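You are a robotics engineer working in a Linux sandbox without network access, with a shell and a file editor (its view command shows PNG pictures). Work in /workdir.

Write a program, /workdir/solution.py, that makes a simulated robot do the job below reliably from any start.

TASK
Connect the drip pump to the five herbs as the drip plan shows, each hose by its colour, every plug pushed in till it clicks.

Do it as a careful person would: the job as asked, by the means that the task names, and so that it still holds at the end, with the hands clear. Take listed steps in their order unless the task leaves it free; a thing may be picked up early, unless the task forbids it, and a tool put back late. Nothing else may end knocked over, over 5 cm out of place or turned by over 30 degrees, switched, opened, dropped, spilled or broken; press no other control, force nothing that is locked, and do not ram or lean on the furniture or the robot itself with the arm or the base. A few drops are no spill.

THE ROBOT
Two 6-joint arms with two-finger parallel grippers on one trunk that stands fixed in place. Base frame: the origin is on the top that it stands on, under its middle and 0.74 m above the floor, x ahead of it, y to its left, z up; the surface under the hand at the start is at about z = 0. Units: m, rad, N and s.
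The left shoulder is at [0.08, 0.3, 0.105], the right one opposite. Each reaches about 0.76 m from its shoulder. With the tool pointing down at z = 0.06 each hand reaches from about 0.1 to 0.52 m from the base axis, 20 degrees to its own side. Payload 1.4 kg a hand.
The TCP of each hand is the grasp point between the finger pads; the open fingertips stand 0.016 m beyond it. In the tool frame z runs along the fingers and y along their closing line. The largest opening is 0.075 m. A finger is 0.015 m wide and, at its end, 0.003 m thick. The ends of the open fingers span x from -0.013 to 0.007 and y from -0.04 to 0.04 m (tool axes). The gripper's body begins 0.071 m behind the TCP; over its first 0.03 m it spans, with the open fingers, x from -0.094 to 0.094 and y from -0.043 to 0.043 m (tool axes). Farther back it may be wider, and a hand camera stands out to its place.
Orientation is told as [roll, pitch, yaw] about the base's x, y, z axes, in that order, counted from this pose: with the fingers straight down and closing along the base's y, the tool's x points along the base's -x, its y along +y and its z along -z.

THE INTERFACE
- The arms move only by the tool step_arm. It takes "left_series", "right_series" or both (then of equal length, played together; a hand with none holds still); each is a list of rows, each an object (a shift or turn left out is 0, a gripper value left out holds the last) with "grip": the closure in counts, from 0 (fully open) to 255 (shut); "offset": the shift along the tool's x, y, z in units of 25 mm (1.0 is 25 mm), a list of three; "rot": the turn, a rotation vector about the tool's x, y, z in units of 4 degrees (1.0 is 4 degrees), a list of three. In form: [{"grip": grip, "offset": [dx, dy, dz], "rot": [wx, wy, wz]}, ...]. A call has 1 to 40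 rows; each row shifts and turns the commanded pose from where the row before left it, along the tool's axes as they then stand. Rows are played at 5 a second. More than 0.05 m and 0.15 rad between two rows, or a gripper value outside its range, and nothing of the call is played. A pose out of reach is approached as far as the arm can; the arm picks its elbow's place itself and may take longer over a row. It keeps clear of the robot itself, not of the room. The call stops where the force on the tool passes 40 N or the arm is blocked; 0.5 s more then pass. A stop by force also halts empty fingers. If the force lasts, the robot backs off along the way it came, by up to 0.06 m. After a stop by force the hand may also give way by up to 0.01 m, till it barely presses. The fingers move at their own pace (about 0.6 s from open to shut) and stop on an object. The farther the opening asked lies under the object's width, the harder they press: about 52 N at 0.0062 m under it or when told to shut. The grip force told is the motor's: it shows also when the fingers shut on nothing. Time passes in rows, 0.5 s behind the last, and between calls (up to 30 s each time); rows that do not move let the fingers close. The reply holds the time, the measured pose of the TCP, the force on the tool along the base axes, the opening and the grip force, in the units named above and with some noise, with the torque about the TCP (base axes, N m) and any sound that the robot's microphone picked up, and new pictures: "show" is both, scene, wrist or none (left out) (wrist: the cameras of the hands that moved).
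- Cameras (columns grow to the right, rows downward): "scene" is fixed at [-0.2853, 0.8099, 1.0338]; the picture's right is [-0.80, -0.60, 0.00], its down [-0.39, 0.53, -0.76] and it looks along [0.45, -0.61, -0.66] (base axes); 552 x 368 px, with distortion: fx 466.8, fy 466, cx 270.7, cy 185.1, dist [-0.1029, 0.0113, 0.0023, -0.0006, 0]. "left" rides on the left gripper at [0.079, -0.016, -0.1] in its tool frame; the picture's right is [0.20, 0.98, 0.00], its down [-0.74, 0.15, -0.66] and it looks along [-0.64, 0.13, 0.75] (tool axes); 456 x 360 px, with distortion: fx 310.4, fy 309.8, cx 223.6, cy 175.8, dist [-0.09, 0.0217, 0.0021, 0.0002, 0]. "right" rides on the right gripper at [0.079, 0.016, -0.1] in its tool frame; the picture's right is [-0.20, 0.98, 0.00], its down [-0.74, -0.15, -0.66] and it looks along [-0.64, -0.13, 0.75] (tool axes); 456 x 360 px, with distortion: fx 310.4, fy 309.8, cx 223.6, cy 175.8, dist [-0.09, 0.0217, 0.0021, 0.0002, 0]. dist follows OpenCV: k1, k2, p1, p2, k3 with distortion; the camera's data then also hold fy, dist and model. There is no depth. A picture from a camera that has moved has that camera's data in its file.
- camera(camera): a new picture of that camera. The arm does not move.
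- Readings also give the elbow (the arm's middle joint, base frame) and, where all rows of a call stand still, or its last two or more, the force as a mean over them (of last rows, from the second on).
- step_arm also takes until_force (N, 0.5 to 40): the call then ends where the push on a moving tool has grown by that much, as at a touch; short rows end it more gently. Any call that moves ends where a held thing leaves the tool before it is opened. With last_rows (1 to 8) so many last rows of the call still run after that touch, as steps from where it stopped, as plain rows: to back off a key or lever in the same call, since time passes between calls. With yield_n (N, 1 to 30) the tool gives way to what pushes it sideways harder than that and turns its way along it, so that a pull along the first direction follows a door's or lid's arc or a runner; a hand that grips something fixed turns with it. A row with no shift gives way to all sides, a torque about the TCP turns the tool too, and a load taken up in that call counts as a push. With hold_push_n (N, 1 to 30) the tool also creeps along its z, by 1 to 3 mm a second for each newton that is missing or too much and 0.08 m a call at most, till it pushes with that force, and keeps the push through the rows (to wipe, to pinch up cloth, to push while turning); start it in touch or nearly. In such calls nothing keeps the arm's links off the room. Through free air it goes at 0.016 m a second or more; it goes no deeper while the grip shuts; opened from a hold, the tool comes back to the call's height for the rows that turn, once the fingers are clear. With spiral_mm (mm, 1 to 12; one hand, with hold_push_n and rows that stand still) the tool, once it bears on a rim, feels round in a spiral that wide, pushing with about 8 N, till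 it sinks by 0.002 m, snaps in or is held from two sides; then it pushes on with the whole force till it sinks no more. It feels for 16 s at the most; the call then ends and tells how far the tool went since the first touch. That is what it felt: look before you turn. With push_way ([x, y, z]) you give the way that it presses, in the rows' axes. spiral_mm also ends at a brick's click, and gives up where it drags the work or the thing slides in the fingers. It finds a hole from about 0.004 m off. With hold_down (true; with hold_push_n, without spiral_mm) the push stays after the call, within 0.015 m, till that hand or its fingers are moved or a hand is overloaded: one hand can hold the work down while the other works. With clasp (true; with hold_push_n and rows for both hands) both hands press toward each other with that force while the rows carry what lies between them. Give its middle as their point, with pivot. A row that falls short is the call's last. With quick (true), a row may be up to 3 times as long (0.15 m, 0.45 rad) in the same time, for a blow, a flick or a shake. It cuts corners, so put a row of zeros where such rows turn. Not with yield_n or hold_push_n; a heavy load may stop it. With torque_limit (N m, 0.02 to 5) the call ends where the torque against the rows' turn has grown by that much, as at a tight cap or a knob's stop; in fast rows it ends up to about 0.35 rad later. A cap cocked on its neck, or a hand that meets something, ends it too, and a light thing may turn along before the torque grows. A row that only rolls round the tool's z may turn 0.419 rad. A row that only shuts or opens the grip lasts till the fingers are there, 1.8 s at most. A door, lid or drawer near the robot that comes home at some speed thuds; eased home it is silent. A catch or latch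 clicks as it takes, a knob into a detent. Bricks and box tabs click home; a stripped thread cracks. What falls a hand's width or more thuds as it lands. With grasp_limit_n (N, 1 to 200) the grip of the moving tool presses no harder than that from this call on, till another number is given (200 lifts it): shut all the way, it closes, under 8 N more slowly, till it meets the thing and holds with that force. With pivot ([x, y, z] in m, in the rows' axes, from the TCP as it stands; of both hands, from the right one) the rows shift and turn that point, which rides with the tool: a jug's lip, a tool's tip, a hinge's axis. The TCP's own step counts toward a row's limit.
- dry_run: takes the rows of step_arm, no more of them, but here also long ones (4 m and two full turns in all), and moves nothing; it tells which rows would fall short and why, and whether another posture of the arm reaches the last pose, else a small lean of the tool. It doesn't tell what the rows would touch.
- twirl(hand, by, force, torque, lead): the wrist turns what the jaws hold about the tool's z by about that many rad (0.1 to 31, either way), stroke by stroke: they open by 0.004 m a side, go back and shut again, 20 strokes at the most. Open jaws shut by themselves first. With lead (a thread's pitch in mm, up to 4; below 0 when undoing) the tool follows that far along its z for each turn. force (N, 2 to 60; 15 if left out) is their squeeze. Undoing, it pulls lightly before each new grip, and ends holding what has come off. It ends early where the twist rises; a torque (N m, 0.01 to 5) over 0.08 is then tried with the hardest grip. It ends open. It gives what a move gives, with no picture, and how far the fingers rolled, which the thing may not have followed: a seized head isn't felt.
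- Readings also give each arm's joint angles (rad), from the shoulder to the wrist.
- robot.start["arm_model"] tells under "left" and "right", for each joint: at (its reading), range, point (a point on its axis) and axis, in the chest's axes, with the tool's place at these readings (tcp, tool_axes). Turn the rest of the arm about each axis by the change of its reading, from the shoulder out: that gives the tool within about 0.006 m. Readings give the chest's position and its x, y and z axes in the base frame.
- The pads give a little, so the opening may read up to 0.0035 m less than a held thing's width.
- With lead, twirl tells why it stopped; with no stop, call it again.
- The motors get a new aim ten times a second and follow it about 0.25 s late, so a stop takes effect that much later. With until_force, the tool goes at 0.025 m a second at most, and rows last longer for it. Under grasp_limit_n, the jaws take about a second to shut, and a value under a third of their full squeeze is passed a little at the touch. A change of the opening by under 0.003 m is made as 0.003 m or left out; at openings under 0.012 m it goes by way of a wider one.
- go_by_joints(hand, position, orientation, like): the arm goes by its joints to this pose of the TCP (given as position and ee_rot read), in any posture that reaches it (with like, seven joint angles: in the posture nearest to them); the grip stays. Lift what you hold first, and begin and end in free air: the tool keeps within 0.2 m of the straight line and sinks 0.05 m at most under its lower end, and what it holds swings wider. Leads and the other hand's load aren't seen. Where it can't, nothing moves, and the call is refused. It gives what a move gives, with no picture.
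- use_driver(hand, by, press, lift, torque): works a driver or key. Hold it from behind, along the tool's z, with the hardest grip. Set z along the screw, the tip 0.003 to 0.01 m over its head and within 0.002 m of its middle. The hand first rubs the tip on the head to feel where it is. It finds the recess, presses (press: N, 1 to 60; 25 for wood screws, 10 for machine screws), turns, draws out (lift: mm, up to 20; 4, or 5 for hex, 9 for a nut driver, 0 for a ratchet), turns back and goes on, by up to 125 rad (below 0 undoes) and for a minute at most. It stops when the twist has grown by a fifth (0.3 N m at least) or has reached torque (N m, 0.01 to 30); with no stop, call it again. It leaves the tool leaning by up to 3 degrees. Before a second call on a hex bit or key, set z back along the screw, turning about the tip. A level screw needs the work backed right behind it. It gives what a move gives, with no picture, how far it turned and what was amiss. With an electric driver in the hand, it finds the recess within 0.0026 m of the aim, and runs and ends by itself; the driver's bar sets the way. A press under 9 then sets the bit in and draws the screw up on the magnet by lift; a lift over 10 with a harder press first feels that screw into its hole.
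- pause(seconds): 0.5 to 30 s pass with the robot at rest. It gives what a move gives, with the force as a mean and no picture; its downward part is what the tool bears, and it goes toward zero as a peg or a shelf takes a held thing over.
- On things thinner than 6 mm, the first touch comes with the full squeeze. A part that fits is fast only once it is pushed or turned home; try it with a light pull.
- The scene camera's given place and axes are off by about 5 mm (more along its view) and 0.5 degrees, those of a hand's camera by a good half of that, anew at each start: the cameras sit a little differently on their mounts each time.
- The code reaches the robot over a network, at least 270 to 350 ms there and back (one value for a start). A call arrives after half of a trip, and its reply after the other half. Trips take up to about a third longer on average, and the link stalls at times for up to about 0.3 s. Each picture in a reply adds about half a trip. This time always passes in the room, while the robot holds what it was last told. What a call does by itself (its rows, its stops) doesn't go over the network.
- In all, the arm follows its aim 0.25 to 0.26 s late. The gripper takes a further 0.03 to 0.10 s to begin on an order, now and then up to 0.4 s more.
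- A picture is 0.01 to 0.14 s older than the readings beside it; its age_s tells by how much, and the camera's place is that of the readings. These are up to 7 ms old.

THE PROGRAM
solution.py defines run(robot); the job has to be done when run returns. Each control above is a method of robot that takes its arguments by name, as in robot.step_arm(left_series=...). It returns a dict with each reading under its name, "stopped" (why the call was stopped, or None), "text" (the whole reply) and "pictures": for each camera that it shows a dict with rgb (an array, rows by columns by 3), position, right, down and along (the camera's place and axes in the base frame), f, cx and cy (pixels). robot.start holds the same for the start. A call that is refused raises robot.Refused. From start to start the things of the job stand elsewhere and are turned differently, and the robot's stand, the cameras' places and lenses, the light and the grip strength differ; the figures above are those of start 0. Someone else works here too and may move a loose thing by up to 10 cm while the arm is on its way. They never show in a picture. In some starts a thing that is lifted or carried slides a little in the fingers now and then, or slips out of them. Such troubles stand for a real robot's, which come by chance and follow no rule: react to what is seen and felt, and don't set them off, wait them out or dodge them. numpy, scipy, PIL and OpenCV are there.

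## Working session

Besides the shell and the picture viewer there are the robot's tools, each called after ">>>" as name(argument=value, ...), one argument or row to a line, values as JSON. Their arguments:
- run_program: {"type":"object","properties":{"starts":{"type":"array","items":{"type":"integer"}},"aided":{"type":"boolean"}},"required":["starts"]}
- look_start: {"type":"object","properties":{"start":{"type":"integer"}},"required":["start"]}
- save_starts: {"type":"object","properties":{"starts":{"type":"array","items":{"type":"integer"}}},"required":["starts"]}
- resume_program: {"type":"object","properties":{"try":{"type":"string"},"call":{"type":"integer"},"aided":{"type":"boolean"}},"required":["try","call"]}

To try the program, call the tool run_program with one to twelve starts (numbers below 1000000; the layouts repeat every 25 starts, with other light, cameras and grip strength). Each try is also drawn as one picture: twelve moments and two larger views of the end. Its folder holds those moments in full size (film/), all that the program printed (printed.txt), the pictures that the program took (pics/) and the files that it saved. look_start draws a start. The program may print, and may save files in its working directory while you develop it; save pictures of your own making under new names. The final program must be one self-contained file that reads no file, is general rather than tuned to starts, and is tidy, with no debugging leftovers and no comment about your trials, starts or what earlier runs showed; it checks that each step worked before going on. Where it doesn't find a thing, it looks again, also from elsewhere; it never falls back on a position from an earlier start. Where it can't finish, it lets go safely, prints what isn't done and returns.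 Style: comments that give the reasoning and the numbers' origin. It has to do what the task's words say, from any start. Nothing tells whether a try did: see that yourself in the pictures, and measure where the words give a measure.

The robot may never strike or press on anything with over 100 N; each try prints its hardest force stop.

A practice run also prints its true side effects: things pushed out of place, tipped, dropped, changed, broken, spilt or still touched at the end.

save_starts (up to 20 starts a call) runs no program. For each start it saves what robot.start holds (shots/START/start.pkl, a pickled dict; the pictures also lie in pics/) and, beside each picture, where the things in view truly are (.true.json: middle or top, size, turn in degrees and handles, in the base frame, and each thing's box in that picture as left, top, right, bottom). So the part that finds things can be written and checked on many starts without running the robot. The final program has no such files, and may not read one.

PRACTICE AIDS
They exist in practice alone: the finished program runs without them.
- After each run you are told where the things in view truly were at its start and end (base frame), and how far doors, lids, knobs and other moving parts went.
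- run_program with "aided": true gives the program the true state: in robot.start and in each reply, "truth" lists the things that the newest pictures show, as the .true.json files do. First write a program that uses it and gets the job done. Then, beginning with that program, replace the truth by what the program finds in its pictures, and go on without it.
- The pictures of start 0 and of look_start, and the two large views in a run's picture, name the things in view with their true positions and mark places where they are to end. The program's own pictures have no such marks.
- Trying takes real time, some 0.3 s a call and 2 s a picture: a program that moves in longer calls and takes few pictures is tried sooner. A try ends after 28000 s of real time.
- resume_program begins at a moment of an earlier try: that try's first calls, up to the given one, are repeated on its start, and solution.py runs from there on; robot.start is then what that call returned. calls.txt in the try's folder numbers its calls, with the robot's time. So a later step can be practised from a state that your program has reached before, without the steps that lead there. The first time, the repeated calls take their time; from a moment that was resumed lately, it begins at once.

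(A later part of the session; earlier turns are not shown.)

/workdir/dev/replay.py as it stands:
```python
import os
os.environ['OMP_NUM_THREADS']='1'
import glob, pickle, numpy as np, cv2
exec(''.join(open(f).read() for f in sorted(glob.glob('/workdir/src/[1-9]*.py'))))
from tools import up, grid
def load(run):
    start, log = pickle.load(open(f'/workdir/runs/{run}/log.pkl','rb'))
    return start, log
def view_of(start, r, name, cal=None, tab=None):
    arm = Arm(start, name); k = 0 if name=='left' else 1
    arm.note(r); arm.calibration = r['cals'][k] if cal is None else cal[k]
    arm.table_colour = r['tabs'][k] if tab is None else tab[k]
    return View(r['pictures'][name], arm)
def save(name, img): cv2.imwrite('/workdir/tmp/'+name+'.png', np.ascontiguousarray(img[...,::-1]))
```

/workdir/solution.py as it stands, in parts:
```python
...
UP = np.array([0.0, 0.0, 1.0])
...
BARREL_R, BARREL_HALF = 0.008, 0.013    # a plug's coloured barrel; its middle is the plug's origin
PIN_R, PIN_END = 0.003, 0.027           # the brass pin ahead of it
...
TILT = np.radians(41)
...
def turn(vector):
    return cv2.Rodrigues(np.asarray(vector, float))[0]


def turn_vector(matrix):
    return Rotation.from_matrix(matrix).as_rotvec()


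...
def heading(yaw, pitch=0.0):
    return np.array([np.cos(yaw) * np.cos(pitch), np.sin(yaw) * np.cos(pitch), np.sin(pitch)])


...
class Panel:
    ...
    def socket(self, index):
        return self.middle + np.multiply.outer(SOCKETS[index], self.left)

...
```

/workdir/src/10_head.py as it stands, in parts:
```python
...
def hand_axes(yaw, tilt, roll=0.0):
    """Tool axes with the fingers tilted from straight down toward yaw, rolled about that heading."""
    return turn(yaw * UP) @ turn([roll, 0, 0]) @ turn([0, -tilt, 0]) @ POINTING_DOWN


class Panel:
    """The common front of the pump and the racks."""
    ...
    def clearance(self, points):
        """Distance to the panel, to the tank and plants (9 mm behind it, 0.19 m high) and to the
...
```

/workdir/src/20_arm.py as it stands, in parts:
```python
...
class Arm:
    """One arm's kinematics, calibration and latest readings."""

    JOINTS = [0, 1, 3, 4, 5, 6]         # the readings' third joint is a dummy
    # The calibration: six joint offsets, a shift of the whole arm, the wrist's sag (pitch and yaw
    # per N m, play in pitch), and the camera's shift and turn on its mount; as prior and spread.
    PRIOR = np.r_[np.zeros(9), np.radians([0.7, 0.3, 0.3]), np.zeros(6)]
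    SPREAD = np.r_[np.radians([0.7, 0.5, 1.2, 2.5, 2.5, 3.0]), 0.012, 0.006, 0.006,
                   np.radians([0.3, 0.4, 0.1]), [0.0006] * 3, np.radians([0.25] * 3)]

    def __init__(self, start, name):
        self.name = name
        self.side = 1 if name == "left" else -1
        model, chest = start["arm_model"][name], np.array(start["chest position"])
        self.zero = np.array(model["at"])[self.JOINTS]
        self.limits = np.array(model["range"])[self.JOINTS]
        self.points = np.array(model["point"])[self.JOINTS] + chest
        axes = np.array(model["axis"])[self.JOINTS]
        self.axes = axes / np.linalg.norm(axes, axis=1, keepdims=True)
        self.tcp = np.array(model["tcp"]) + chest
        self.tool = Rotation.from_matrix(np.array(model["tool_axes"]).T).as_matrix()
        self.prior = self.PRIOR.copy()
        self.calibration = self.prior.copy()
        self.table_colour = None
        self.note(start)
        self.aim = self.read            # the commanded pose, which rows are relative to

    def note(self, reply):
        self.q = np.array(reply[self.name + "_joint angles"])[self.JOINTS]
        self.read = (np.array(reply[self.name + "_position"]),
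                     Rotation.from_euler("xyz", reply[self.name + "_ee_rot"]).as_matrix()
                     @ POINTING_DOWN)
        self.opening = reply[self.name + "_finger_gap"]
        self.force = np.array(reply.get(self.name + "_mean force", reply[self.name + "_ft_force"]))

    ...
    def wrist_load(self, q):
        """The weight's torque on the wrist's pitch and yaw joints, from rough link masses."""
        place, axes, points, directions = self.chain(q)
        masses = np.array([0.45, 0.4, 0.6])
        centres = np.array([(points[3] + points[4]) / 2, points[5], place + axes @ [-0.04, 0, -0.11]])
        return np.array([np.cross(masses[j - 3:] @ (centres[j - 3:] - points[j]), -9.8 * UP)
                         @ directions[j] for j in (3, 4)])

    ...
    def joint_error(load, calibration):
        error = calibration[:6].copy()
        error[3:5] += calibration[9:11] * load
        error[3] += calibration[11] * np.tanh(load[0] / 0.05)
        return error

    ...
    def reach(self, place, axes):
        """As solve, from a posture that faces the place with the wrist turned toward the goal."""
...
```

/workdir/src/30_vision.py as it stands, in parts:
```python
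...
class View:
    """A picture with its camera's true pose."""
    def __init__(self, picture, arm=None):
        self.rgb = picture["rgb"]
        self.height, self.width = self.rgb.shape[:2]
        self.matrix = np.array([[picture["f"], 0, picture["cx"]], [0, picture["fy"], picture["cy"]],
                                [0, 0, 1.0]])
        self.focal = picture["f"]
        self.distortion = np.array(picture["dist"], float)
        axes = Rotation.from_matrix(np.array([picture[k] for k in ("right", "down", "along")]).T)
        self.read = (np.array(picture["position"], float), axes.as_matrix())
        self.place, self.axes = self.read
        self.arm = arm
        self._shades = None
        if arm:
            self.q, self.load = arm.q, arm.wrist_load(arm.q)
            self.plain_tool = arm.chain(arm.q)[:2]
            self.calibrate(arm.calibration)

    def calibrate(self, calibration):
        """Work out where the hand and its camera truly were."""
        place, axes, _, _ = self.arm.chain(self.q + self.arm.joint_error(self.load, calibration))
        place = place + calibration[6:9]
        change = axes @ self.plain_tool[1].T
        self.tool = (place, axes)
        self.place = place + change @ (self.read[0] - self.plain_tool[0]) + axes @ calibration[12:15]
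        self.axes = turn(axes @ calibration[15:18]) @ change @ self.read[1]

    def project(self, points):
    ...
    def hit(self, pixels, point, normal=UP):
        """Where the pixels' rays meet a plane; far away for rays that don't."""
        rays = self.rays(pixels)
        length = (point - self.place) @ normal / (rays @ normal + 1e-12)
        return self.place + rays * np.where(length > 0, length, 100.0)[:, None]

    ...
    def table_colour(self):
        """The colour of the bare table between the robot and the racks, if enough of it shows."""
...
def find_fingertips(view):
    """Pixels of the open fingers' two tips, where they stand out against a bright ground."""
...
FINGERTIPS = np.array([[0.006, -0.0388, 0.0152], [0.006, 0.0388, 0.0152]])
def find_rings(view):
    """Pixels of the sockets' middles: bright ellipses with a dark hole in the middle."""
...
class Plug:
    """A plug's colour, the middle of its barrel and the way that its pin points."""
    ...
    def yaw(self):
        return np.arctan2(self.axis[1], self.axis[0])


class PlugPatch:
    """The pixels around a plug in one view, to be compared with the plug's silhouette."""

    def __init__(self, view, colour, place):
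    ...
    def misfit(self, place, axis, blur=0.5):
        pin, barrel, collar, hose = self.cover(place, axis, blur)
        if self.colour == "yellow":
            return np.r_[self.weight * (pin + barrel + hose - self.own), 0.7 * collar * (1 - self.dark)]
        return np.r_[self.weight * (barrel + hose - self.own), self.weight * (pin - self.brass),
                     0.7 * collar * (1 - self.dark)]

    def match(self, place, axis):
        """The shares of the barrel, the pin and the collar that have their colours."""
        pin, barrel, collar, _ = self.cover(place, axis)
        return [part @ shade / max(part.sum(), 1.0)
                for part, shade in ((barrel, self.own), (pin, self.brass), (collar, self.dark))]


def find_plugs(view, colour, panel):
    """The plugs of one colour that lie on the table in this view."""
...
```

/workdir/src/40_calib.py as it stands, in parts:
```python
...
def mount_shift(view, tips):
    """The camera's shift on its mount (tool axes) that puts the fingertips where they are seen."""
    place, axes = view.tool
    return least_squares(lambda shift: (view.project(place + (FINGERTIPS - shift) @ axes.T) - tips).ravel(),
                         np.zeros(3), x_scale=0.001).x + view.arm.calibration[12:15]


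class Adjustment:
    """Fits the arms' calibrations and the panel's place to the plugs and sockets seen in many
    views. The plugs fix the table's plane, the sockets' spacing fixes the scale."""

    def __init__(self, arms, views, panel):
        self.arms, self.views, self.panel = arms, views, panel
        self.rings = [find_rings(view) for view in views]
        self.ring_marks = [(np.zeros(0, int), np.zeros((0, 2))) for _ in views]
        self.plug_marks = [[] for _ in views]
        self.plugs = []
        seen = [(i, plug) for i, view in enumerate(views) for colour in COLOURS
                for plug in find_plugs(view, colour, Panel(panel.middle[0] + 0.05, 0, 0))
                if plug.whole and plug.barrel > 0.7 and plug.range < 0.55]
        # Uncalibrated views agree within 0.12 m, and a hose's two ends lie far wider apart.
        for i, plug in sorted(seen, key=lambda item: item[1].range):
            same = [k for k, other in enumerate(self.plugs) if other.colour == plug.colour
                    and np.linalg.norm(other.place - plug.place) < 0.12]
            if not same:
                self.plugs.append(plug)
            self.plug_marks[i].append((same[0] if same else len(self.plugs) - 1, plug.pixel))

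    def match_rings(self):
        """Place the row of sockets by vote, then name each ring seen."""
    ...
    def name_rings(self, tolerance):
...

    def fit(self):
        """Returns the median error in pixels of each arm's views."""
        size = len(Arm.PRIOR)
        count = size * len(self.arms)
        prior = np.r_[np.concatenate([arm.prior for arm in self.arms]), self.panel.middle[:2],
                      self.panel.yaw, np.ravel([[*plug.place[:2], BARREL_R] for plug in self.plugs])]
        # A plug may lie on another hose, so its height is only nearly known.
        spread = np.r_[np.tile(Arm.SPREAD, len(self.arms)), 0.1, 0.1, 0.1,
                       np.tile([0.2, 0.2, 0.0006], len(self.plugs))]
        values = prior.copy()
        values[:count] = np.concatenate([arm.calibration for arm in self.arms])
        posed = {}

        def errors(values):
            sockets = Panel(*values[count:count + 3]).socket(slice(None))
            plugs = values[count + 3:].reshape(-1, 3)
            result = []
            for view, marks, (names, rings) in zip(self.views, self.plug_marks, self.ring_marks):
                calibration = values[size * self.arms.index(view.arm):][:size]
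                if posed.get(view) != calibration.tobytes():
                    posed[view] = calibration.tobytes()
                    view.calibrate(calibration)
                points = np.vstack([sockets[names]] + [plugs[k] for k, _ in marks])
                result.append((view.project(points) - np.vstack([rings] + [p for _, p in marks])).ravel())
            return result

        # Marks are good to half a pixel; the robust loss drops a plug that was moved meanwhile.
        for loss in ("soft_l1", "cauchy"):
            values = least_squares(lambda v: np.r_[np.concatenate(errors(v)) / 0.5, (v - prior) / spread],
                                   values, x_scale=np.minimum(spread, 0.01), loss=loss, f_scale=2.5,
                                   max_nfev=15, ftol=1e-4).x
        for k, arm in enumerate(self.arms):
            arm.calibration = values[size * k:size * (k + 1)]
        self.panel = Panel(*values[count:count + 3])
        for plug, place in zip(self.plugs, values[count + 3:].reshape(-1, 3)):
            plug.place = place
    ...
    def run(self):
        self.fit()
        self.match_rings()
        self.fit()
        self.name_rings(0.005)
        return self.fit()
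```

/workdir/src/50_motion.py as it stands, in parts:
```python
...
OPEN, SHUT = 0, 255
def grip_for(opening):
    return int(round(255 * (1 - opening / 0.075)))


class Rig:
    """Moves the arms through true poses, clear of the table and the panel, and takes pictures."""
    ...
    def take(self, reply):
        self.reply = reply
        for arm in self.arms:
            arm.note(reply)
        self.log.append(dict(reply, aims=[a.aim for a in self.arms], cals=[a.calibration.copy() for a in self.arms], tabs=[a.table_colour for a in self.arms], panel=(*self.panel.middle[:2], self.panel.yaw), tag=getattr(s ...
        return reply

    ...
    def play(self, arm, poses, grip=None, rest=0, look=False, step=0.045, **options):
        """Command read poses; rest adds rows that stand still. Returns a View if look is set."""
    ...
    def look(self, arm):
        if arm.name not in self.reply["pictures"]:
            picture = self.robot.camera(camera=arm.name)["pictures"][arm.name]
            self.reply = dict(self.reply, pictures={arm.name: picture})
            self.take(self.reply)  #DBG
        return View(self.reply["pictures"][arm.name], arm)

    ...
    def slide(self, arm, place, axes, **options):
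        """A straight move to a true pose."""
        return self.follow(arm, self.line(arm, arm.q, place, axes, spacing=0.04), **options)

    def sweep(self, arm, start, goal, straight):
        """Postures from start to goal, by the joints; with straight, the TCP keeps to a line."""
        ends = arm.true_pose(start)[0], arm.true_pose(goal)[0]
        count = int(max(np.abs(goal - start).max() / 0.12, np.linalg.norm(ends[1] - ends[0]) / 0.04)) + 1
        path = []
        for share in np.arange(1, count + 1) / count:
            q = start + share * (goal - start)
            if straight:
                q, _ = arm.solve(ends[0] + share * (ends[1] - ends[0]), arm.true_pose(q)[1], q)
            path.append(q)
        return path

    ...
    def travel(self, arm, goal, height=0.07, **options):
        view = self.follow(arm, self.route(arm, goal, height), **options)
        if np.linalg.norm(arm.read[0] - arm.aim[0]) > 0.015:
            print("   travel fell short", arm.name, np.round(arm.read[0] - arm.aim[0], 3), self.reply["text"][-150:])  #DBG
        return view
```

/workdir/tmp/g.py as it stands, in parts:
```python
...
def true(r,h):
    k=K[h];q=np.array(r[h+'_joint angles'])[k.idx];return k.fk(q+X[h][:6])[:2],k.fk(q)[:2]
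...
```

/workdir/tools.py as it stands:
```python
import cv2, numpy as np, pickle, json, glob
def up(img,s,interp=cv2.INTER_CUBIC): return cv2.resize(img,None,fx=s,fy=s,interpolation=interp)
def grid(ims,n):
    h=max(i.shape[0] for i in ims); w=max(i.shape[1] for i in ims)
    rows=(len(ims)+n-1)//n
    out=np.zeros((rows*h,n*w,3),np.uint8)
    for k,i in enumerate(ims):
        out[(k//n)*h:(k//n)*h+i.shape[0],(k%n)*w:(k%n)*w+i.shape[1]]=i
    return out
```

```bash
cd /workdir
cat > tmp/d.py <<'EOF'
exec(open('dev/replay.py').read())
start,log=load('007_start0')
class R: pass
R.start=start
rig=Rig(R); rig.panel=Panel(0.42,0,0)
arm=rig.arms[0]
print(arm.limits, arm.points)
def ok(x,y,yaw,tilt,z=0.0185):
    q,miss=arm.reach(np.array([x,y,z]),hand_axes(np.radians(yaw),np.radians(tilt)))
    if miss>0.001: return '.'
    a,b=rig.clearance(arm,q)
    return '#' if a>0.003 and b>-0.001 else 'c'
ys=np.arange(0.5,-0.31,-0.05)
for tilt in (41,20,0):
  print('tilt',tilt, ' yaw 135, 90, 45, 0, -45, -90, -135 ; y from .5 to -.3')
  for x in np.arange(0.4,0.05,-0.05):
    print('%.2f'%x,' | '.join(''.join(ok(x,y,yaw,tilt) for y in ys) for yaw in (135,90,45,0,-45,-90,-135)))
for tilt in (30,41,50):
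    print(tilt,[ (round(y,2),ok(0.39,y,0,tilt,0.058)) for y in np.arange(0,-0.25,-0.02)])
EOF
python tmp/d.py
```

```text
[[-2.58309  3.01942]
 [-1.53589  2.05949]
 [ 0.03491  3.05433]
 [-1.53589  1.53589]
 [ 0.03491  3.10669]
 [-2.05949  2.05949]] [[0.0601 0.2998 0.0643]
 [0.0801 0.2996 0.1052]
 [0.1937 0.2989 0.3435]
 [0.4414 0.2974 0.3911]
 [0.4814 0.2972 0.3174]
 [0.4422 0.2973 0.2818]]
tilt 41  yaw 135, 90, 45, 0, -45, -90, -135 ; y from .5 to -.3
0.40 ................. | cccccc........... | ccccccccccc...... | cccccccccccccc... | ccccccccccccccc.. | ...cccccccccccc.. | .........ccc.....
0.35 ................. | ccccc............ | ############..... | ##############... | ################. | ....ccccc#######. | .........cccc....
0.30 c................ | #####............ | ############..... | ###############.. | ################. | ....############. | ........cccccc...
0.25 #................ | ####............. | #########........ | ###cc##########.. | ######c########## | .....############ | ........#######..
0.20 ##............... | ####............. | #cc####.......... | ###ccc#########.. | ..###ccc######### | .....############ | .......#########.
0.15 ##............... | ##cc............. | #cccc............ | ##cc.cc######cc.. | ....cccc#######cc | .....ccc#######cc | .......#########.
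0.10 ##c.............. | #cc.............. | #cc.............. | ##c...c#######c.. | ......c#######ccc | ......ccc######cc | ......c########c.
tilt 20  yaw 135, 90, 45, 0, -45, -90, -135 ; y from .5 to -.3
0.40 cc............... | ccccccc.......... | cccccccccccc..... | ccccccccccccc.... | ccccccccccccc.... | ..ccccccccccc.... | .......ccccc.....
0.35 cc............... | ccccccc.......... | ###ccc###ccc#.... | ##############... | ###ccc########... | ..ccccccc#####... | .......cccccc....
0.30 ##............... | ######........... | #############.... | ##############... | ##############... | ...###########... | .......#######...
0.25 ###.............. | ######........... | #############.... | ###cc#########... | ###############.. | ...############.. | ......########...
0.20 ###.............. | ######........... | ##c########...... | ###ccc#########.. | #####cc########.. | ...############.. | ......#########..
0.15 ###c............. | ###cc............ | #ccccc###........ | ###ccc#########.. | ###ccccc#######.. | ....cc#c######c.. | .....c#########..
0.10 ##cc............. | #ccc............. | #ccccc........... | ##ccccc#######c.. | ...cccc#######c.. | .....ccc######cc. | .....cc#######c..
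tilt 0  yaw 135, 90, 45, 0, -45, -90, -135 ; y from .5 to -.3
0.40 ccc.............. | ccccccccc........ | cccccccccccc..... | ccccccccccc...... | ccccccccccc...... | ccccccccccc...... | ......cccccc.....
0.35 ccc.............. | cccccccc......... | ccccccccccccc.... | cccccccccccc..... | cccccccccccc..... | .ccccccccccc..... | ......cc#####....
0.30 ####............. | ########......... | ccccccccccc###... | ccccccccccccc.... | cccccccccc###.... | .############.... | .....########....
0.25 ####............. | #######.......... | ##############... | ##############... | #############.... | ..###########.... | .....#########...
0.20 ####............. | #######.......... | ###############.. | ###cc#########... | #####c########... | ..###########.... | .....#########...
0.15 ####c............ | ###ccc........... | ##cccc######..... | ###ccc########... | ###cccc#######... | ...cccc#######... | ....c#########...
0.10 ###cc............ | ##cccc........... | #ccccc###........ | ###ccc#########.. | ###cccc#######... | ...ccccc#####c... | ....cc#######c...
30 [(np.float64(0.0), 'c'), (np.float64(-0.02), 'c'), (np.float64(-0.04), 'c'), (np.float64(-0.06), 'c'), (np.float64(-0.08), 'c'), (np.float64(-0.1), 'c'), (np.float64(-0.12), 'c'), (np.float64(-0.14), 'c'), (np.float64(-0.16), '.'), (np.float64(-0.18), '.'), (np.float64(-0.2), '.'), (np.float64(-0.22), '.'), (np.float64(-0.24), '.')]
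41 [(np.float64(0.0), '#'), (np.float64(-0.02), '#'), (np.float64(-0.04), '#'), (np.float64(-0.06), '#'), (np.float64(-0.08), '#'), (np.float64(-0.1), '#'), (np.float64(-0.12), '#'), (np.float64(-0.14), '#'), (np.float64(-0.16), '#'), (np.float64(-0.18), '.'), (np.float64(-0.2), '.'), (np.float64(-0.22), '.'), (np.float64(-0.24), '.')]
50 [(np.float64(0.0), '#'), (np.float64(-0.02), '#'), (np.float64(-0.04), '#'), (np.float64(-0.06), '#'), (np.float64(-0.08), '#'), (np.float64(-0.1), '#'), (np.float64(-0.12), '#'), (np.float64(-0.14), '#'), (np.float64(-0.16), '#'), (np.float64(-0.18), '#'), (np.float64(-0.2), '.'), (np.float64(-0.22), '.'), (np.float64(-0.24), '.')]
```

```bash
cd /workdir && cat > tmp/e.py <<'EOF'
import json,glob,numpy as np
for s in range(25):
    T={}
    for f in glob.glob(f'shots/{s}/pics/*.true.json'):
        d=json.load(open(f)); d=d if isinstance(d,list) else d.get('things',d)
        for t in d: T[(t['name'],tuple(t['centre']))]=t
    out=[]
    for c in ['blue','yellow','red','white','green']:
        H=[t for k,t in T.items() if k[0]==c+' hose']; P=[t for k,t in T.items() if k[0]==c+' plug']
        s_=c[0].upper()+':'
        for p in sorted(P,key=lambda p:-p['centre'][1]):
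            pc=np.array(p['centre'])
            if H:
                e=min(H[0]['corners'],key=lambda e:np.linalg.norm(pc-e)); a=pc-e; yaw=np.degrees(np.arctan2(a[1],a[0]))
            else: yaw=np.nan
            s_+='(%3.0f,%4.0f%s|%.0f)'%(pc[0]*1000,pc[1]*1000,'' if pc[2]<.0095 else ',z%.0f'%(pc[2]*1000),yaw)
        if len(P)<2 and H: s_+='h%.0f'%(H[0]['centre'][0]*1000)
        out.append(s_)
    print(s,' '.join(out))
EOF
python tmp/e.py
```

```text
0 B:(401,-375|-90)h397 Y:(205, 283|79)(136,-181|-98) R:(364, 196|93)(381,-272|-90) W:(238, 130|85)(211,-339|-93) G:(305, 202|95)(333,-267|-85)
1 B:(273, 145|90)(346,-316|-74) Y:(257, 364|71)( 91, -75|-112) R:(374, 171|82)(273,-286|-106) W:(234,-224|-79)h197 G:(308, 315|90)(411,-137|-65)
2 B:(346, 353|95)(422,-110|-82) Y:(149,-236|-93)h159 R:(304,-290,z10|-101)h324 W:(256, 240|95)(371,-214|-68) G:(320, 255|82)h299
3 B:(293, 268|87)(286,-201|-93) Y:(225, 275|80)(139,-187|-100) R:(381, 297|85)(265,-148|-124) W:(226,  82|85)(194,-386|-93) G:(374,-332|-79)h338
4 B:(188,  25,z13|139)(350,-391|-90) Y:(172, 299|93)(187,-170|-90) R:(384, 235|87)(365,-234|-93) W:(198,-324|-93)h208 G:(277,-323|-79)h268
5 B:(318, 379|90)(328, -90|-90) Y:(179, 325|87)(141,-143|-93) R:(367, 294|90)(384,-175|-90) W:(240, 204|87)(218,-265|-93) G:(350, 190|74)(277,-273|-93)
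6 B:(273, 178|93)(292,-291|-87) Y:(165, 326|90)(153,-143|-93) R:(365, 199|98)(372,-269|-93) W:(208, 133|98)(257,-333|-85) G:(280, 299|98)(417,-147|-68)
7 B:(345, 289|85)(415,-172|-74) Y:(194, 317|85)(149,-150|-95) R:(417, 178|82)(357,-287|-98) W:(216, 153|101)(303,-308|-77) G:(244, 223|95)(335,-236|-71)
8 B:(361, 136|90)(346,-333|-93) Y:(297, 374|74)(182, -80|-103) R:(405, 240|90)(406,-229|-90) W:(342,  84|54)(243,-361|-87) G:(232, 223|101)(300,-241|-82)
9 B:(402, 419|87)h387 Y:(156, 403|95)h176 R:(336, 234|93)h346 W:h240 G:(302, 279|87)h292
10 B:(306, 217|80)h280 Y:(293, 333|77)(173,-120|-104) R:(386, 304|90)(392,-165|-87) W:(231, 312|82)(241,-155|-85) G:(347, 329|82)(290,-136|-98)
11 B:(263, 238|90)(272,-230|-90) Y:(156, 199|90)(150,-270|-90) R:(364, 313|93)(379,-156|-90) W:(172, 349|98)(238,-116|-82) G:(282, 332|93)(312,-136|-85)
12 B:(259, 116|87)(244,-353|-93) Y:(366, 159|90)(290,-301|-103) R:(383, 281|93)(388,-188|-87) W:(244, 312|87)(225,-156|-93) G:(307, 192|85)(408,-256|-59)
13 B:(278,  95|103)(395,-359|-77) Y:(190,-250|-87)h182 R:(371, 218|90)(393,-250|-87) W:(262, 306|87)(240,-163|-93) G:(364, 345|85)(308,-121|-98)
14 B:(365,-327|-62)h294 Y:(138, 151|93)(166,-317|-85) R:(367, 250|87)(468,-138,z123|-35) W:(252, 225|77)(140,-230|-109) G:(388, 165|82)(277,-289|-111)
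15 B:(288, -17|87)(272,-486|-93) Y:(224, 256|85)(178,-211|-95) R:(403,  39|87)(380,-429|-93) W:(245,  52|87)(283,-415|-79) G:(319,-342|-98)h350
16 B:(230, 310|95)(276,-156|-85) Y:(124, 196|95)(177,-270|-82) R:(353, 349|93)(371,-119|-87) W:(285, 309|85)(218,-154|-93) G:(339, 271|87)(323,-198|-90)
17 B:(281, 182|90)(285,-287|-90) Y:(153,-130|-93)h159 R:(397,  98|90)(358,-369|-95) W:(241, 121|87)h228 G:(331, 309|98)(401,-155|-82)
18 B:(245, 186|90)(345,-268|-72) Y:(121, 240|98)(174,-226|-82) R:(332, 178|95)(382,-288|-85) W:(285, 152|79)(260,-315|-87) G:(272, 277|103)(232,-176|-118)
19 B:(256, 478|101)(335,  15|-79) Y:(136, 312|95)(191,-153|-82) R:(348, 335|95)(334,-127|-107) W:(338, 402|85)(228, -53|-107) G:(403, 245|79)(335,-218|-101)
20 B:(388, 318|73)(256,-129|-114) Y:(146, 129|101)(169,-337|-95) R:(389, 227|87)(364,-241|-93) W:(217,-204|-85)h204 G:(319, 286|98)(334,-180|-85)
21 B:(265, 137|93)(271,-332|-90) Y:(192,  71|87)h188 R:(419,  46|68)(275,-398|-98) W:(333, 245|95)(389,-221|-82) G:(406, 102|90)(404,-367|-93)
22 B:(369, 236|87)(326,-232|-95) Y:(311, 398|60)(176, -40|-87) R:(360, 441|87)(317, -26|-93) W:(244, 337|95)(235,-130|-98) G:(302, 311|90)h305
23 B:(420, 104|93)(350,-358|-106) Y:(206, 352|85)(161,-114|-95) R:(385, 193,z10|101)(363,-265|-109) W:(235, 118|93)(249,-351|-87) G:(319, 159|90)(397,-301|-77)
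24 B:(279, 154|90)(267,-315|-90) Y:(274, 344|72)(151,-109|-106) R:(371, 286|93)(386,-182|-87) W:(302, 139|60)(162,-303|-98) G:(396, 203|90)(398,-266|-90)
```

```bash
cd /workdir && python - <<'EOF'
import re
p='src/20_arm.py'; s=open(p).read()
s=s.replace('''    # The calibration: six joint offsets, a shift of the whole arm, the wrist's sag (pitch and yaw
    # per N m, play in pitch), and the camera's shift and turn on its mount; as prior and spread.
    PRIOR = np.r_[np.zeros(9), np.radians([0.7, 0.3, 0.3]), np.zeros(6)]
    SPREAD = np.r_[np.radians([0.7, 0.5, 1.2, 2.5, 2.5, 3.0]), 0.012, 0.006, 0.006,
                   np.radians([0.3, 0.4, 0.1]), [0.0006] * 3, np.radians([0.25] * 3)]
''','''    # The calibration, as prior and spread: six joint offsets, a shift of the whole arm, the
    # camera's shift and turn on its mount, and for the wrist's pitch and yaw the sag per N m and
    # the play that the hand's weight takes up.
    PRIOR = np.r_[np.zeros(15), np.radians([0.4, 1.0, 1.0, 0.5])]
    SPREAD = np.r_[np.radians([0.7, 0.5, 1.2, 2.5, 2.5, 3.0]), 0.012, 0.006, 0.006,
                   [0.003] * 3, np.radians([0.3] * 3), np.radians([0.2, 0.5, 0.3, 0.2])]
''')
s=s.replace('''        self.prior = self.PRIOR.copy()
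        self.calibration = self.prior.copy()
''','''        self.calibration = self.PRIOR.copy()
''')
s=s.replace('''        error[3:5] += calibration[9:11] * load
        error[3] += calibration[11] * np.tanh(load[0] / 0.05)
''','''        error[3:5] += calibration[15:17] * load + calibration[17:19] * np.tanh(load / 0.05)
''')
open(p,'w').write(s)
p='src/30_vision.py'; s=open(p).read()
s=s.replace("axes @ calibration[12:15]","axes @ calibration[9:12]").replace("axes @ calibration[15:18]","axes @ calibration[12:15]")
s=s.replace("self.q, self.load = arm.q, arm.wrist_load(arm.q)","self.q, self.load, self.opening = arm.q, arm.wrist_load(arm.q), arm.opening")
open(p,'w').write(s)
p='src/40_calib.py'; s=open(p).read()
s=re.sub(r'def mount_shift.*?\n\n\nclass','class',s,flags=re.S)
s=s.replace('''    views. The plugs fix the table's plane, the sockets' spacing fixes the scale."""''','''    views. The plugs fix the table's plane, the sockets' spacing fixes the scale, and the open
    fingertips tie each camera to its hand."""''')
s=s.replace('''        self.ring_marks = [(np''','''        self.tips = [find_fingertips(view) if view.opening > 0.07 else None for view in views]
        self.ring_marks = [(np''')
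s=s.replace("np.concatenate([arm.prior for arm in self.arms])","np.tile(Arm.PRIOR, len(self.arms))")
s=s.replace('''            for view, marks, (names, rings) in zip(self.views, self.plug_marks, self.ring_marks):''','''            for view, marks, (names, rings), tips in zip(self.views, self.plug_marks, self.ring_marks,
                                                         self.tips):''')
s=s.replace('''                points = np.vstack([sockets[names]] + [plugs[k] for k, _ in marks])
                result.append((view.project(points) - np.vstack([rings] + [p for _, p in marks])).ravel())
''','''                points = [sockets[names]] + [plugs[k] for k, _ in marks]
                pixels = [rings] + [pixel for _, pixel in marks]
                if tips is not None:
                    points.append(view.tool[0] + FINGERTIPS @ view.tool[1].T)
                    pixels.append(tips)
                result.append((view.project(np.vstack(points)) - np.vstack(pixels)).ravel())
''')
s=s.replace('for loss in ("soft_l1", "cauchy"):','for loss in losses:').replace("def fit(self):","def fit(self, *losses):")
s=s.replace('''        self.fit()
        self.match_rings()
        self.fit()
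        self.name_rings(0.005)
        return self.fit()''','''        self.fit("linear", "soft_l1", "cauchy")
        self.match_rings()
        self.fit("soft_l1", "cauchy")
        self.name_rings(0.005)
        return self.fit("cauchy")''')
open(p,'w').write(s)
EOF
cat > dev/recal.py <<'EOF'
exec(open('/workdir/dev/replay.py').read())
import sys,time
def recal(run):
    start,log=load(run)
    arms=[Arm(start,n) for n in ('left','right')]
    views=[]
    for r in log:
        for a in arms:
            a.note(r)
            if a.name in r['pictures'] and r['tag'] in ('','survey'): views.append(View(r['pictures'][a.name],a))
    for a in arms: a.table_colour=np.median([c for c in (v.table_colour() for v in views if v.arm is a) if c is not None],axis=0)
    t=time.time(); adj=Adjustment(arms,views,Panel(.41,0,0)); t1=time.time(); e=adj.run()
    print(run,np.round(e,2),np.round(adj.panel.middle,4),round(adj.panel.yaw,4),'t %.1f %.1f'%(t1-t,time.time()-t1),'tips',sum(t is not None for t in adj.tips),'plugs',len(adj.plugs))
    for a in arms:
        c=a.calibration; print('  ',np.round(np.degrees(c[:6]),1), np.round(c[6:9]*1000,1), np.round(c[9:12]*1000,1), np.round(np.degrees(c[12:15]),2), np.round(np.degrees(c[15:]),2))
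    return adj
if __name__=='__main__':
    for run in sys.argv[1:]: recal(run)
EOF
python dev/recal.py 007_start0 007_start3 007_start14
```

```text
007_start0 [0.31 0.32] [ 0.418  -0.0054  0.048 ] -0.0057 t 6.5 5.9 tips 6 plugs 10
   [-0.3  0.9  0.2  1.8 -2.7  3.8] [2.6 2.5 2.8] [ 1.  -1.9  1.1] [ 0.26 -0.82  0.26] [0.33 1.96 0.88 0.42]
   [-0.2  0.9 -0.2  2.2  1.   0.1] [-2.6 -2.5  2.3] [ 1.8 -4.   0.5] [-0.35 -0.91 -0.31] [0.29 1.73 0.97 0.48]
007_start3 [0.31 0.27] [ 0.4233 -0.0497  0.048 ] -0.0018 t 6.4 4.1 tips 6 plugs 10
   [-0.2  0.9  0.2  0.7 -1.  -0.4] [1.7 1.8 4.7] [4.  3.7 3.9] [ 0.02 -0.69 -0.03] [0.3  1.75 1.04 0.39]
   [-0.2  0.9 -0.1  0.6  0.3  4.4] [-1.7 -1.8  4.1] [-0.4 -3.3 -1.1] [-0.35 -0.43 -0.07] [0.42 1.48 0.99 0.54]
007_start14 [0.35 0.3 ] [0.4172 0.0022 0.048 ] 0.0036 t 6.0 4.6 tips 5 plugs 9
   [-0.   0.4  0.8  1.6  0.  -1. ] [0.8 0.6 4.1] [ 1.2 -0.3  2.5] [ 0.   -0.56 -0.1 ] [0.43 0.62 0.98 0.54]
   [ 0.   1.1 -0.1  1.9 -1.2 -1. ] [-0.8 -0.6  4.1] [ 1.5 -2.   4.5] [ 0.14 -0.64 -0.02] [0.28 1.66 0.79 0.3 ]
```

```bash
cd /workdir && cat > tmp/d.py <<'EOF'
exec(open('dev/replay.py').read())
start,log=load('007_start0')
class R: pass
R.start=start
rig=Rig(R); rig.panel=Panel(0.42,0,0)
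arm=rig.arms[0]
def ok(x,y,yaw,tilt,roll,z=0.021):
    q,miss=arm.reach(np.array([x,y,z]),hand_axes(np.radians(yaw),np.radians(tilt),np.radians(roll)))
    if miss>0.001: return str(int(np.argmin(np.minimum(q-arm.limits[:,0],arm.limits[:,1]-q))))
    a,b=rig.clearance(arm,q,0.024)
    return '#' if a>0.002 else 'c'
ys=np.arange(0.45,-0.01,-0.05)
for yaw in (90,-90):
 for tilt in (41,15):
  print('yaw',yaw,'tilt',tilt, ' roll -30,-15,0,15,30 ; y from .45 to 0')
  for x in (0.405,0.395,0.385,0.37,0.35,0.3,0.25,0.2,0.15):
    print('%.3f'%x,' | '.join(''.join(ok(x,y*np.sign(yaw)+(0.2 if yaw<0 else 0),yaw,tilt,roll) for y in ys) for roll in (-30,-15,0,15,30)))
EOF
python tmp/d.py
```

```text
yaw 90 tilt 41  roll -30,-15,0,15,30 ; y from .45 to 0
0.405 cccc555555 | cccc555555 | ccccc55333 | cccc333333 | c333333333
0.395 cccc555555 | cccc555555 | ccccc55533 | cccc333333 | c333333333
0.385 ####555555 | cccc555555 | cccc555533 | cccc333333 | cc33333333
0.370 ####555555 | ##cc555555 | cccc555533 | ccccc33333 | cc33333333
0.350 ####555555 | ##cc555555 | cccc555533 | ccccc33333 | cc33333333
0.300 ###5555555 | ###5555555 | ####555553 | cccc553333 | ccc3333333
0.250 ###5555555 | ###5555555 | ###5555553 | ####555333 | cccc333333
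0.200 ##55555555 | ###5555555 | ###5555553 | ####555333 | ####533333
0.150 #155555555 | #c55555555 | #cc5555553 | ##c5555333 | ####533333
yaw 90 tilt 15  roll -30,-15,0,15,30 ; y from .45 to 0
0.405 cccccc5555 | cccccc5555 | ccccccc555 | ccccccc333 | 3333333333
0.395 ######5555 | cccccc5555 | ccccccc555 | ccccccc333 | 3333333333
0.385 ######5555 | ##cccc5555 | ccccccc555 | ccccccc333 | 3333333333
0.370 ######5555 | ######5555 | cccccc5555 | ccccccc533 | 3333333333
0.350 ######5555 | ######5555 | cccccc5555 | ccccccc533 | ccc3333333
0.300 #####55555 | #####55555 | ######5555 | cccccc5553 | cccccc3333
0.250 #####55555 | #####55555 | #####55555 | ######5555 | ccccccc333
0.200 ####555555 | ####555555 | #####55555 | #####55555 | ######5533
0.150 ccc1555555 | ##cc555555 | ##cc555555 | #####55555 | ######5553
yaw -90 tilt 41  roll -30,-15,0,15,30 ; y from .45 to 0
0.405 223cccccc3 | 22cccccccc | 2ccccccccc | cccccccccc | cccccccccc
0.395 223cccccc3 | 22cccccccc | 2ccccccccc | cccccccccc | ##########
0.385 223ccccccc | 22cccccccc | 2ccccccccc | ########cc | ##########
0.370 22cccccccc | 2ccccccccc | 2####ccccc | ########## | ##########
0.350 22cccccccc | 2ccccccccc | #######ccc | ########## | ##########
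0.300 2ccccccccc | #######ccc | ########## | ########## | ##########
0.250 #####ccccc | ########## | ########## | ########## | ##########
0.200 ########## | ########## | ########## | ########## | c#########
0.150 ########## | ########## | c#######cc | c#######cc | c#######c1
yaw -90 tilt 15  roll -30,-15,0,15,30 ; y from .45 to 0
0.405 2233333333 | 22333ccccc | 2233cccccc | 22cccccccc | 22cccccccc
0.395 2233333333 | 22333ccccc | 222ccccccc | 22cccccccc | 22########
0.385 2233333333 | 2233cccccc | 223ccccccc | 22######## | 2#########
0.370 2233333333 | 2233cccccc | 223#cccccc | 22######## | 2#########
0.350 2333333ccc | 2333cccccc | 233#####cc | 22######## | 2#########
0.300 2333cccccc | 233#cccccc | 22######## | 2######### | 2#########
0.250 233##ccccc | 23######## | 23######## | 2######### | 2#########
0.200 33######## | 33######## | 3######### | 3######### | 3c########
0.150 33######## | 3######### | 3c######## | 3c######cc | 3c######cc
```

```bash
cd /workdir && cat >> src/30_vision.py <<'EOF'
def fit_plug(views, guess, spread):
    """A plug's full pose from close views. spread tells how far it may be from the guess: along,
    across and upward, in yaw and in pitch."""
    patches = [PlugPatch(view, guess.colour, guess.place) for view in views]
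    frame = turn(guess.yaw * UP) @ turn([0, -guess.pitch, 0])

    def pose(change):
        change = change * spread
        return guess.place + frame @ change[:3], frame @ heading(*change[3:])

    change = np.zeros(5)
    for blur in (2.0, 0.6):             # a soft outline first, to pull in from farther off
        change = least_squares(lambda c: np.concatenate([p.misfit(*pose(c), blur) for p in patches] + [0.7 * c]),
                               change, diff_step=None, max_nfev=15, ftol=1e-4).x
    plug = Plug(guess.colour, *pose(change))
    plug.barrel, plug.pin, plug.collar = patches[-1].match(plug.place, plug.axis)
    return plug


EOF
python - <<'EOF'
p='/workdir/src/30_vision.py'; s=open(p).read()
s=s.replace('''        return np.arctan2(self.axis[1], self.axis[0])
''','''        return np.arctan2(self.axis[1], self.axis[0])

    @property
    def pitch(self):
        return np.arcsin(self.axis[2])
''').replace("change, diff_step=None, max_nfev","change, max_nfev")
open(p,'w').write(s)
p='/workdir/src/50_motion.py'; s=open(p).read()
s=s.replace('''    def sweep(self''','''    def settle(self, arm, place, axes, tolerance=0.0007, look=False, **options):
        """A straight move, then corrections by the readings, as the soft joints stop short."""
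        self.slide(arm, place, axes, rest=1, **options)
        for _ in range(4):
            now, now_axes = arm.pose
            miss, twist = place - now, turn_vector(axes @ now_axes.T)
            print("      settle", np.round(miss * 1000, 1), np.round(np.degrees(twist), 1), np.round(arm.force))  #DBG
            if np.linalg.norm(miss) < tolerance or np.linalg.norm(miss) > 0.01:
                break
            self.play(arm, [(arm.aim[0] + 0.8 * miss, turn(0.5 * twist) @ arm.aim[1])], rest=1)
        return self.look(arm) if look else None

    def sweep(self''')
open(p,'w').write(s)
EOF
cat > dev/t_survey.py <<'EOF'
SURVEY = [(0.2, 0.2, 0.12, -50, 6), (0.2, 0.3, 0.1, -30, 0), (0.22, 0.36, 0.08, 17, 0),
          (0.20, 0.30, 0.15, 10, 15), (0.32, 0.30, 0.08, 0, 40), (0.26, 0.20, 0.13, -35, 15),
          (0.17, 0.12, 0.19, -65, 20), (0.26, -0.04, 0.08, -60, 38), (0.26, 0.0, 0.14, -5, 20),
          (0.32, 0.04, 0.08, 0, 40), (0.22, 0.04, 0.14, 45, 12), (0.27, 0.27, 0.10, 55, 30)]

def park(rig, arm):
    rig.travel(arm, arm.reach(np.array([0.2, 0.45 * arm.side, 0.16]), hand_axes(0.7 * arm.side, 0.45))[0])

def survey(rig):
    for arm in rig.arms:
        rig.slide(arm, np.array([0.27, 0.28 * arm.side, 0.16]), hand_axes(0, np.radians(12)))
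    park(rig, rig.arms[1])
    views = []
    for arm in rig.arms:
        mine = []
        rig.tag = 'survey'
        for i, (x, y, z, yaw, tilt) in enumerate(SURVEY):
            q, miss = arm.reach(np.array([x, y * arm.side, z]), hand_axes(np.radians(yaw) * arm.side, np.radians(tilt)))
            mine.append(rig.travel(arm, q, rest=2, look=True, grip=OPEN if i < 3 else SHUT))
        arm.table_colour = np.median([c for c in (v.table_colour() for v in mine) if c is not None], axis=0)
        views += mine
        rig.tag = 'x'
        park(rig, arm)
    adj = Adjustment(rig.arms, views, rig.panel)
    print('fit', np.round(adj.run(), 2), 'panel', adj.panel.middle, adj.panel.yaw)
    rig.panel = adj.panel
    return adj

EOF
cat > dev/t2.py <<'EOF'
class Grasp:
    def __init__(self, tilt=TILT, roll=0.0, reverse=False):
        self.tilt, self.roll, self.reverse = tilt, roll, reverse
        up, forward = np.array([-np.sin(tilt), 0, -np.cos(tilt)]), np.array([-np.cos(tilt), 0, np.sin(tilt)])
        depth = (BARREL_R - 0.0015 * (roll == 0) - 0.011 * abs(np.sin(roll))) / np.cos(roll)
        self.seat = np.array([0.007, 0, 0.016]) + depth * up + 0.007 * np.cos(2 * tilt) * forward
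        self.axis = -forward if reverse else forward

    def pose(self, place, yaw):
        axes = hand_axes(yaw + np.pi * self.reverse, self.tilt, self.roll)
        return place - axes @ self.seat, axes

def show(p): return '%s %s yaw %.1f pitch %.1f m %s' % (p.colour, np.round(p.place * 1000, 1), np.degrees(p.yaw), np.degrees(p.pitch), np.round([p.barrel, p.pin, p.collar], 2))

def pick(rig, arm, plug, grasp):
    place, axes = grasp.pose(plug.place, plug.yaw)
    back = -heading(plug.yaw + np.pi * grasp.reverse)
    q, miss = arm.reach(place + 0.055 * UP + 0.02 * back, axes)
    print('pick', arm.name, show(plug), 'miss', miss)
    rig.tag = 'hover1'
    v1 = rig.travel(arm, q, grip=grip_for(0.03), rest=2, look=True)
    plug = min(find_plugs(v1, plug.colour, rig.panel), key=lambda p: np.linalg.norm(p.place - plug.place))
    print('  seen', show(plug))
    place, axes = grasp.pose(plug.place, plug.yaw)
    rig.tag = 'hover2'
    v2 = rig.settle(arm, place + 0.022 * UP, axes, look=True)
    plug = fit_plug([v1, v2], plug, np.array([0.005, 0.005, 0.003, 0.15, 0.1]))
    print('  fit ', show(plug))
    place, axes = grasp.pose(plug.place, plug.yaw)
    rig.tag = 'down'
    rig.settle(arm, place, axes, look=True)
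    rig.tag = 'shut'
    rig.play(arm, [], grip=SHUT, rest=1, look=True)
    print('  gap', arm.opening)
    now, now_axes = arm.pose
    seat, axis = now_axes.T @ (plug.place - now), now_axes.T @ plug.axis
    print('  seat', np.round(seat * 1000, 1), np.round(grasp.seat * 1000, 1))
    rig.tag = 'lifted'
    rig.slide(arm, place + 0.06 * UP, axes, rest=1, look=True)
    return plug

def insert(rig, arm, grasp, index):
    panel = rig.panel
    target = panel.socket(index)
    place, axes = grasp.pose(target - (PIN_END + 0.012) * panel.inward, panel.yaw)
    q, miss = arm.reach(place, axes)
    rig.tag = 'pre'
    rig.travel(arm, q, rest=1, look=True)
    rig.tag = 'low'
    view = rig.settle(arm, place - 0.012 * UP + 0.005 * arm.side * panel.left, axes, look=True)
    rings = find_rings(view)
    if len(rings):
        pts = view.hit(rings, panel.middle, panel.inward)
        off = np.array([min(p - panel.socket(slice(None)), key=np.linalg.norm) for p in pts])
        print('  rings', np.round(off * 1000, 1).tolist())
        good = np.linalg.norm(off, axis=1) < 0.008
        if good.any():
            target = target + np.median(off[good], axis=0)
    place, axes = grasp.pose(target - (PIN_END + 0.005) * panel.inward, panel.yaw)
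    rig.tag = 'aligned'
    rig.settle(arm, place, axes, look=True)
    rig.tag = 'pushed'
    rig.play(arm, [], rest=3, look=True, hold_push_n=25, spiral_mm=4, push_way=grasp.axis.tolist())
    now, now_axes = arm.pose
    print('  pushed', np.round((now + now_axes @ grasp.seat - target) * 1000, 1), np.round(arm.force), arm.opening)
    print('  ', [l for l in rig.reply['text'].split('\n') if not l.startswith(('left', 'right', 'chest'))])
    arm.aim = arm.read
    rig.tag = 'opened'
    rig.play(arm, [], grip=grip_for(0.028), rest=2, look=True)
    print('  opened', np.round((arm.pose[0] - now) * 1000, 1), np.round(arm.force))
    rig.tag = 'away'
    rig.slide(arm, now + 0.035 * UP - 0.015 * panel.inward, now_axes, rest=1, look=True)
    print('  away', np.round((arm.read[0] - arm.aim[0]) * 1000, 1))
    rig.take(rig.robot.step_arm(left_series=[{}], show='scene'))

def run(robot):
    rig = Rig(robot)
    try:
        adj = survey(rig)
        L, R = rig.arms
        for colour, side, arm, index in (('white', 1, R, 3), ('green', -1, L, 4), ('yellow', 1, R, 1)):
            plug = [p for p in adj.plugs if p.colour == colour and p.place[1] * side > 0][0]
            g = Grasp()
            pick(rig, arm, plug, g)
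            insert(rig, arm, g, index)
            park(rig, arm)
    finally:
        pickle.dump((robot.start, rig.log), open('log.pkl', 'wb'))
EOF
cat src/[1-5]*.py dev/t_survey.py dev/t2.py > solution.py; python -c "import solution"
```

```text
(no output)
```

>>> run_program(
  starts=[0],
  aided=true,
)

```text
start 0: the program ran to its end; ended at 273 s after 125 calls; force stops 0; side effects: drip yellow hose b is still touched; picture: runs/008_start0/film.png
truly, at the start (base frame, m): blue hose middle [0.397, -0.14, 0.004]; blue plug middle [0.401, -0.375, 0.008], turned 39.0 degrees; yellow hose middle [0.17, 0.051, 0.004]; yellow plug middle [0.205, 0.283, 0.008], turned 23.0 degrees; yellow plug middle [0.136, -0.181, 0.008], turned 41.0 degrees; red hose middle [0.372, -0.038, 0.004]; red plug middle [0.364, 0.196, 0.008], turned 111.0 degrees; red plug middle [0.381, -0.272, 0.008], turned 20.0 degrees; white hose middle [0.224, -0.104, 0.004]; white plug middle [0.238, 0.13, 0.008], turned 12.0 degrees; white plug middle [0.211, -0.339, 0.008], turned 6.0 degrees; green hose middle [0.32, -0.032, 0.004]; green plug middle [0.305, 0.202, 0.008], turned 11.0 degrees; green plug middle [0.333, -0.267, 0.008], turned 15.0 degrees
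truly, at the end (base frame, m): blue hose middle [0.397, -0.14, 0.004]; blue plug middle [0.393, 0.094, 0.008], turned 2.0 degrees; blue plug middle [0.401, -0.375, 0.008], turned 2.0 degrees; yellow hose middle [0.223, -0.06, 0.017]; yellow plug middle [0.415, 0.039, 0.05], turned -118.0 degrees; yellow plug middle [0.105, -0.249, 0.008], turned 165.0 degrees; red hose middle [0.372, -0.038, 0.004]; red plug middle [0.381, -0.272, 0.008], turned 2.0 degrees; white hose middle [0.241, -0.147, 0.02]; white plug middle [0.414, -0.04, 0.05], turned -103.0 degrees; white plug middle [0.191, -0.352, 0.008], turned -173.0 degrees; green hose middle [0.283, 0.067, 0.004]; green plug middle [0.407, -0.1, 0.008], turned -38.0 degrees
3 -0.4 -0.2] [ 3. -5. -0.]
  rings [[-0.0, -1.1, 0.7], [-0.0, -2.2, 1.9], [-0.0, -1.0, 1.0]]
      settle [-3.8  0.8 -3.7] [ 1.1 -0.1 -0.4] [-4.  7. -2.]
      settle [-0.4  0.6 -1.4] [ 0.7 -0.4 -0.1] [ 1. -1.  1.]
      settle [ 0.3  0.8 -1. ] [ 0.5 -0.2 -0. ] [-0.  0.  2.]
      settle [ 0.9  0.2 -0.5] [ 0.4 -0.3 -0.1] [-0.  0.  1.]
  pushed [-24.3   1.9 -10.4] [-10.   5.  -0.] 0.0147
   ['time: 206.8', 'the left tool went since the first touch: [0.0015, -0.0041, -0.0085]']
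  opened [10.2 -1.6  3.3] [-7. -4. -1.]
  away [25.7 -5.4 10.6]
   travel fell short left [-0.011 -0.014 -0.037]  turn about the tool's z of: [2.094, -2.443]
chest position: [0.0001, -0.0002, 0.1051]
chest axes: [[1.0, 0.0, 0.0], [0.0, 1.0, 0.0], [0.0, 0.0, 1.0]]
pick right yellow [193.4 276.5   8. ] yaw 76.3 pitch 0.0 m [0.94 0.62 0.41] miss 6.350481546795936e-06
  seen yellow [194.2 278.8   8. ] yaw 81.0 pitch 0.0 m [0.88 0.64 0.61]
      settle [-3.7  6.5  1. ] [0.7 0.6 1. ] [-2. -9. -0.]
      settle [-3.  -2.9  0.4] [-0.3  0.5  0.4] [-3. -9. -0.]
      settle [-0.7  0.8  5.2] [0.4 0.2 0.3] [ 2. 10.  1.]
      settle [-1.4 -3.6 -1.8] [-0.6  0.2 -0. ] [-1. -5. -3.]
  fit  yellow [192.1 271.4  12.3] yaw 81.2 pitch -1.6 m [0.76 0.   0.66]
      settle [-1.9  5.8  2.7] [ 1.  -0.5  0.2] [0. 3. 4.]
      settle [-2.3  0.7 -1.1] [0.2 0.3 0.2] [-1. -7. -0.]
      settle [-1.7 -0.5 -0.9] [-0.1  0.4  0.1] [-1. -4.  2.]
      settle [-0.6 -1.2  0.5] [-0.1  0.4  0. ] [0. 1. 0.]
  gap 0.0149
  seat [ 4.4  1.1 10. ] [ 2.   0.  11.7]
      settle [-2.8  1.   0.2] [0.1 0.2 0.2] [-0. -0.  2.]
      settle [-0.9  0.3  1. ] [ 0.1  0.2 -0. ] [1. 1. 2.]
      settle [-0.2  0.7  1.3] [ 0.3  0.1 -0. ] [3. 4. 0.]
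      settle [-0.1  0.9  1.2] [ 0.3  0.1 -0. ] [ 2.  3. -1.]
  rings [[0.0, 2.0, 0.8]]
      settle [-3.9  1.7  0.9] [-0.5  0.4  0.4] [-4. -4. -2.]
      settle [-2.5  0.5 -0.4] [-0.5  0.4  0. ] [-2. -4. -2.]
      settle [-0.4 -0.8 -0.8] [-0.   0.2 -0.1] [-4. -6. -2.]
      settle [-0.8 -0.4 -0.9] [-0.1  0.2 -0.2] [-0.  0.  1.]
   stopped: stopped in row 3 (right hand): it sank and bears again, or is held from two sides; the commanded pose is now the measured one
  pushed [-20.4  -3.3   1.7] [-12.  -3.   4.] 0.0147
   ['time: 264.7', 'the right tool went since the first touch: [0.0058, -0.0008, 0.0022]', 'stopped in row 3 (right hand): it sank and bears again, or is held from two sides; the commanded pose is now the measured one']
  opened [ 0.8 -1.7 -0.4] [-0.  2.  1.]
  away [ 4.4 -0.2 -4.2]
```

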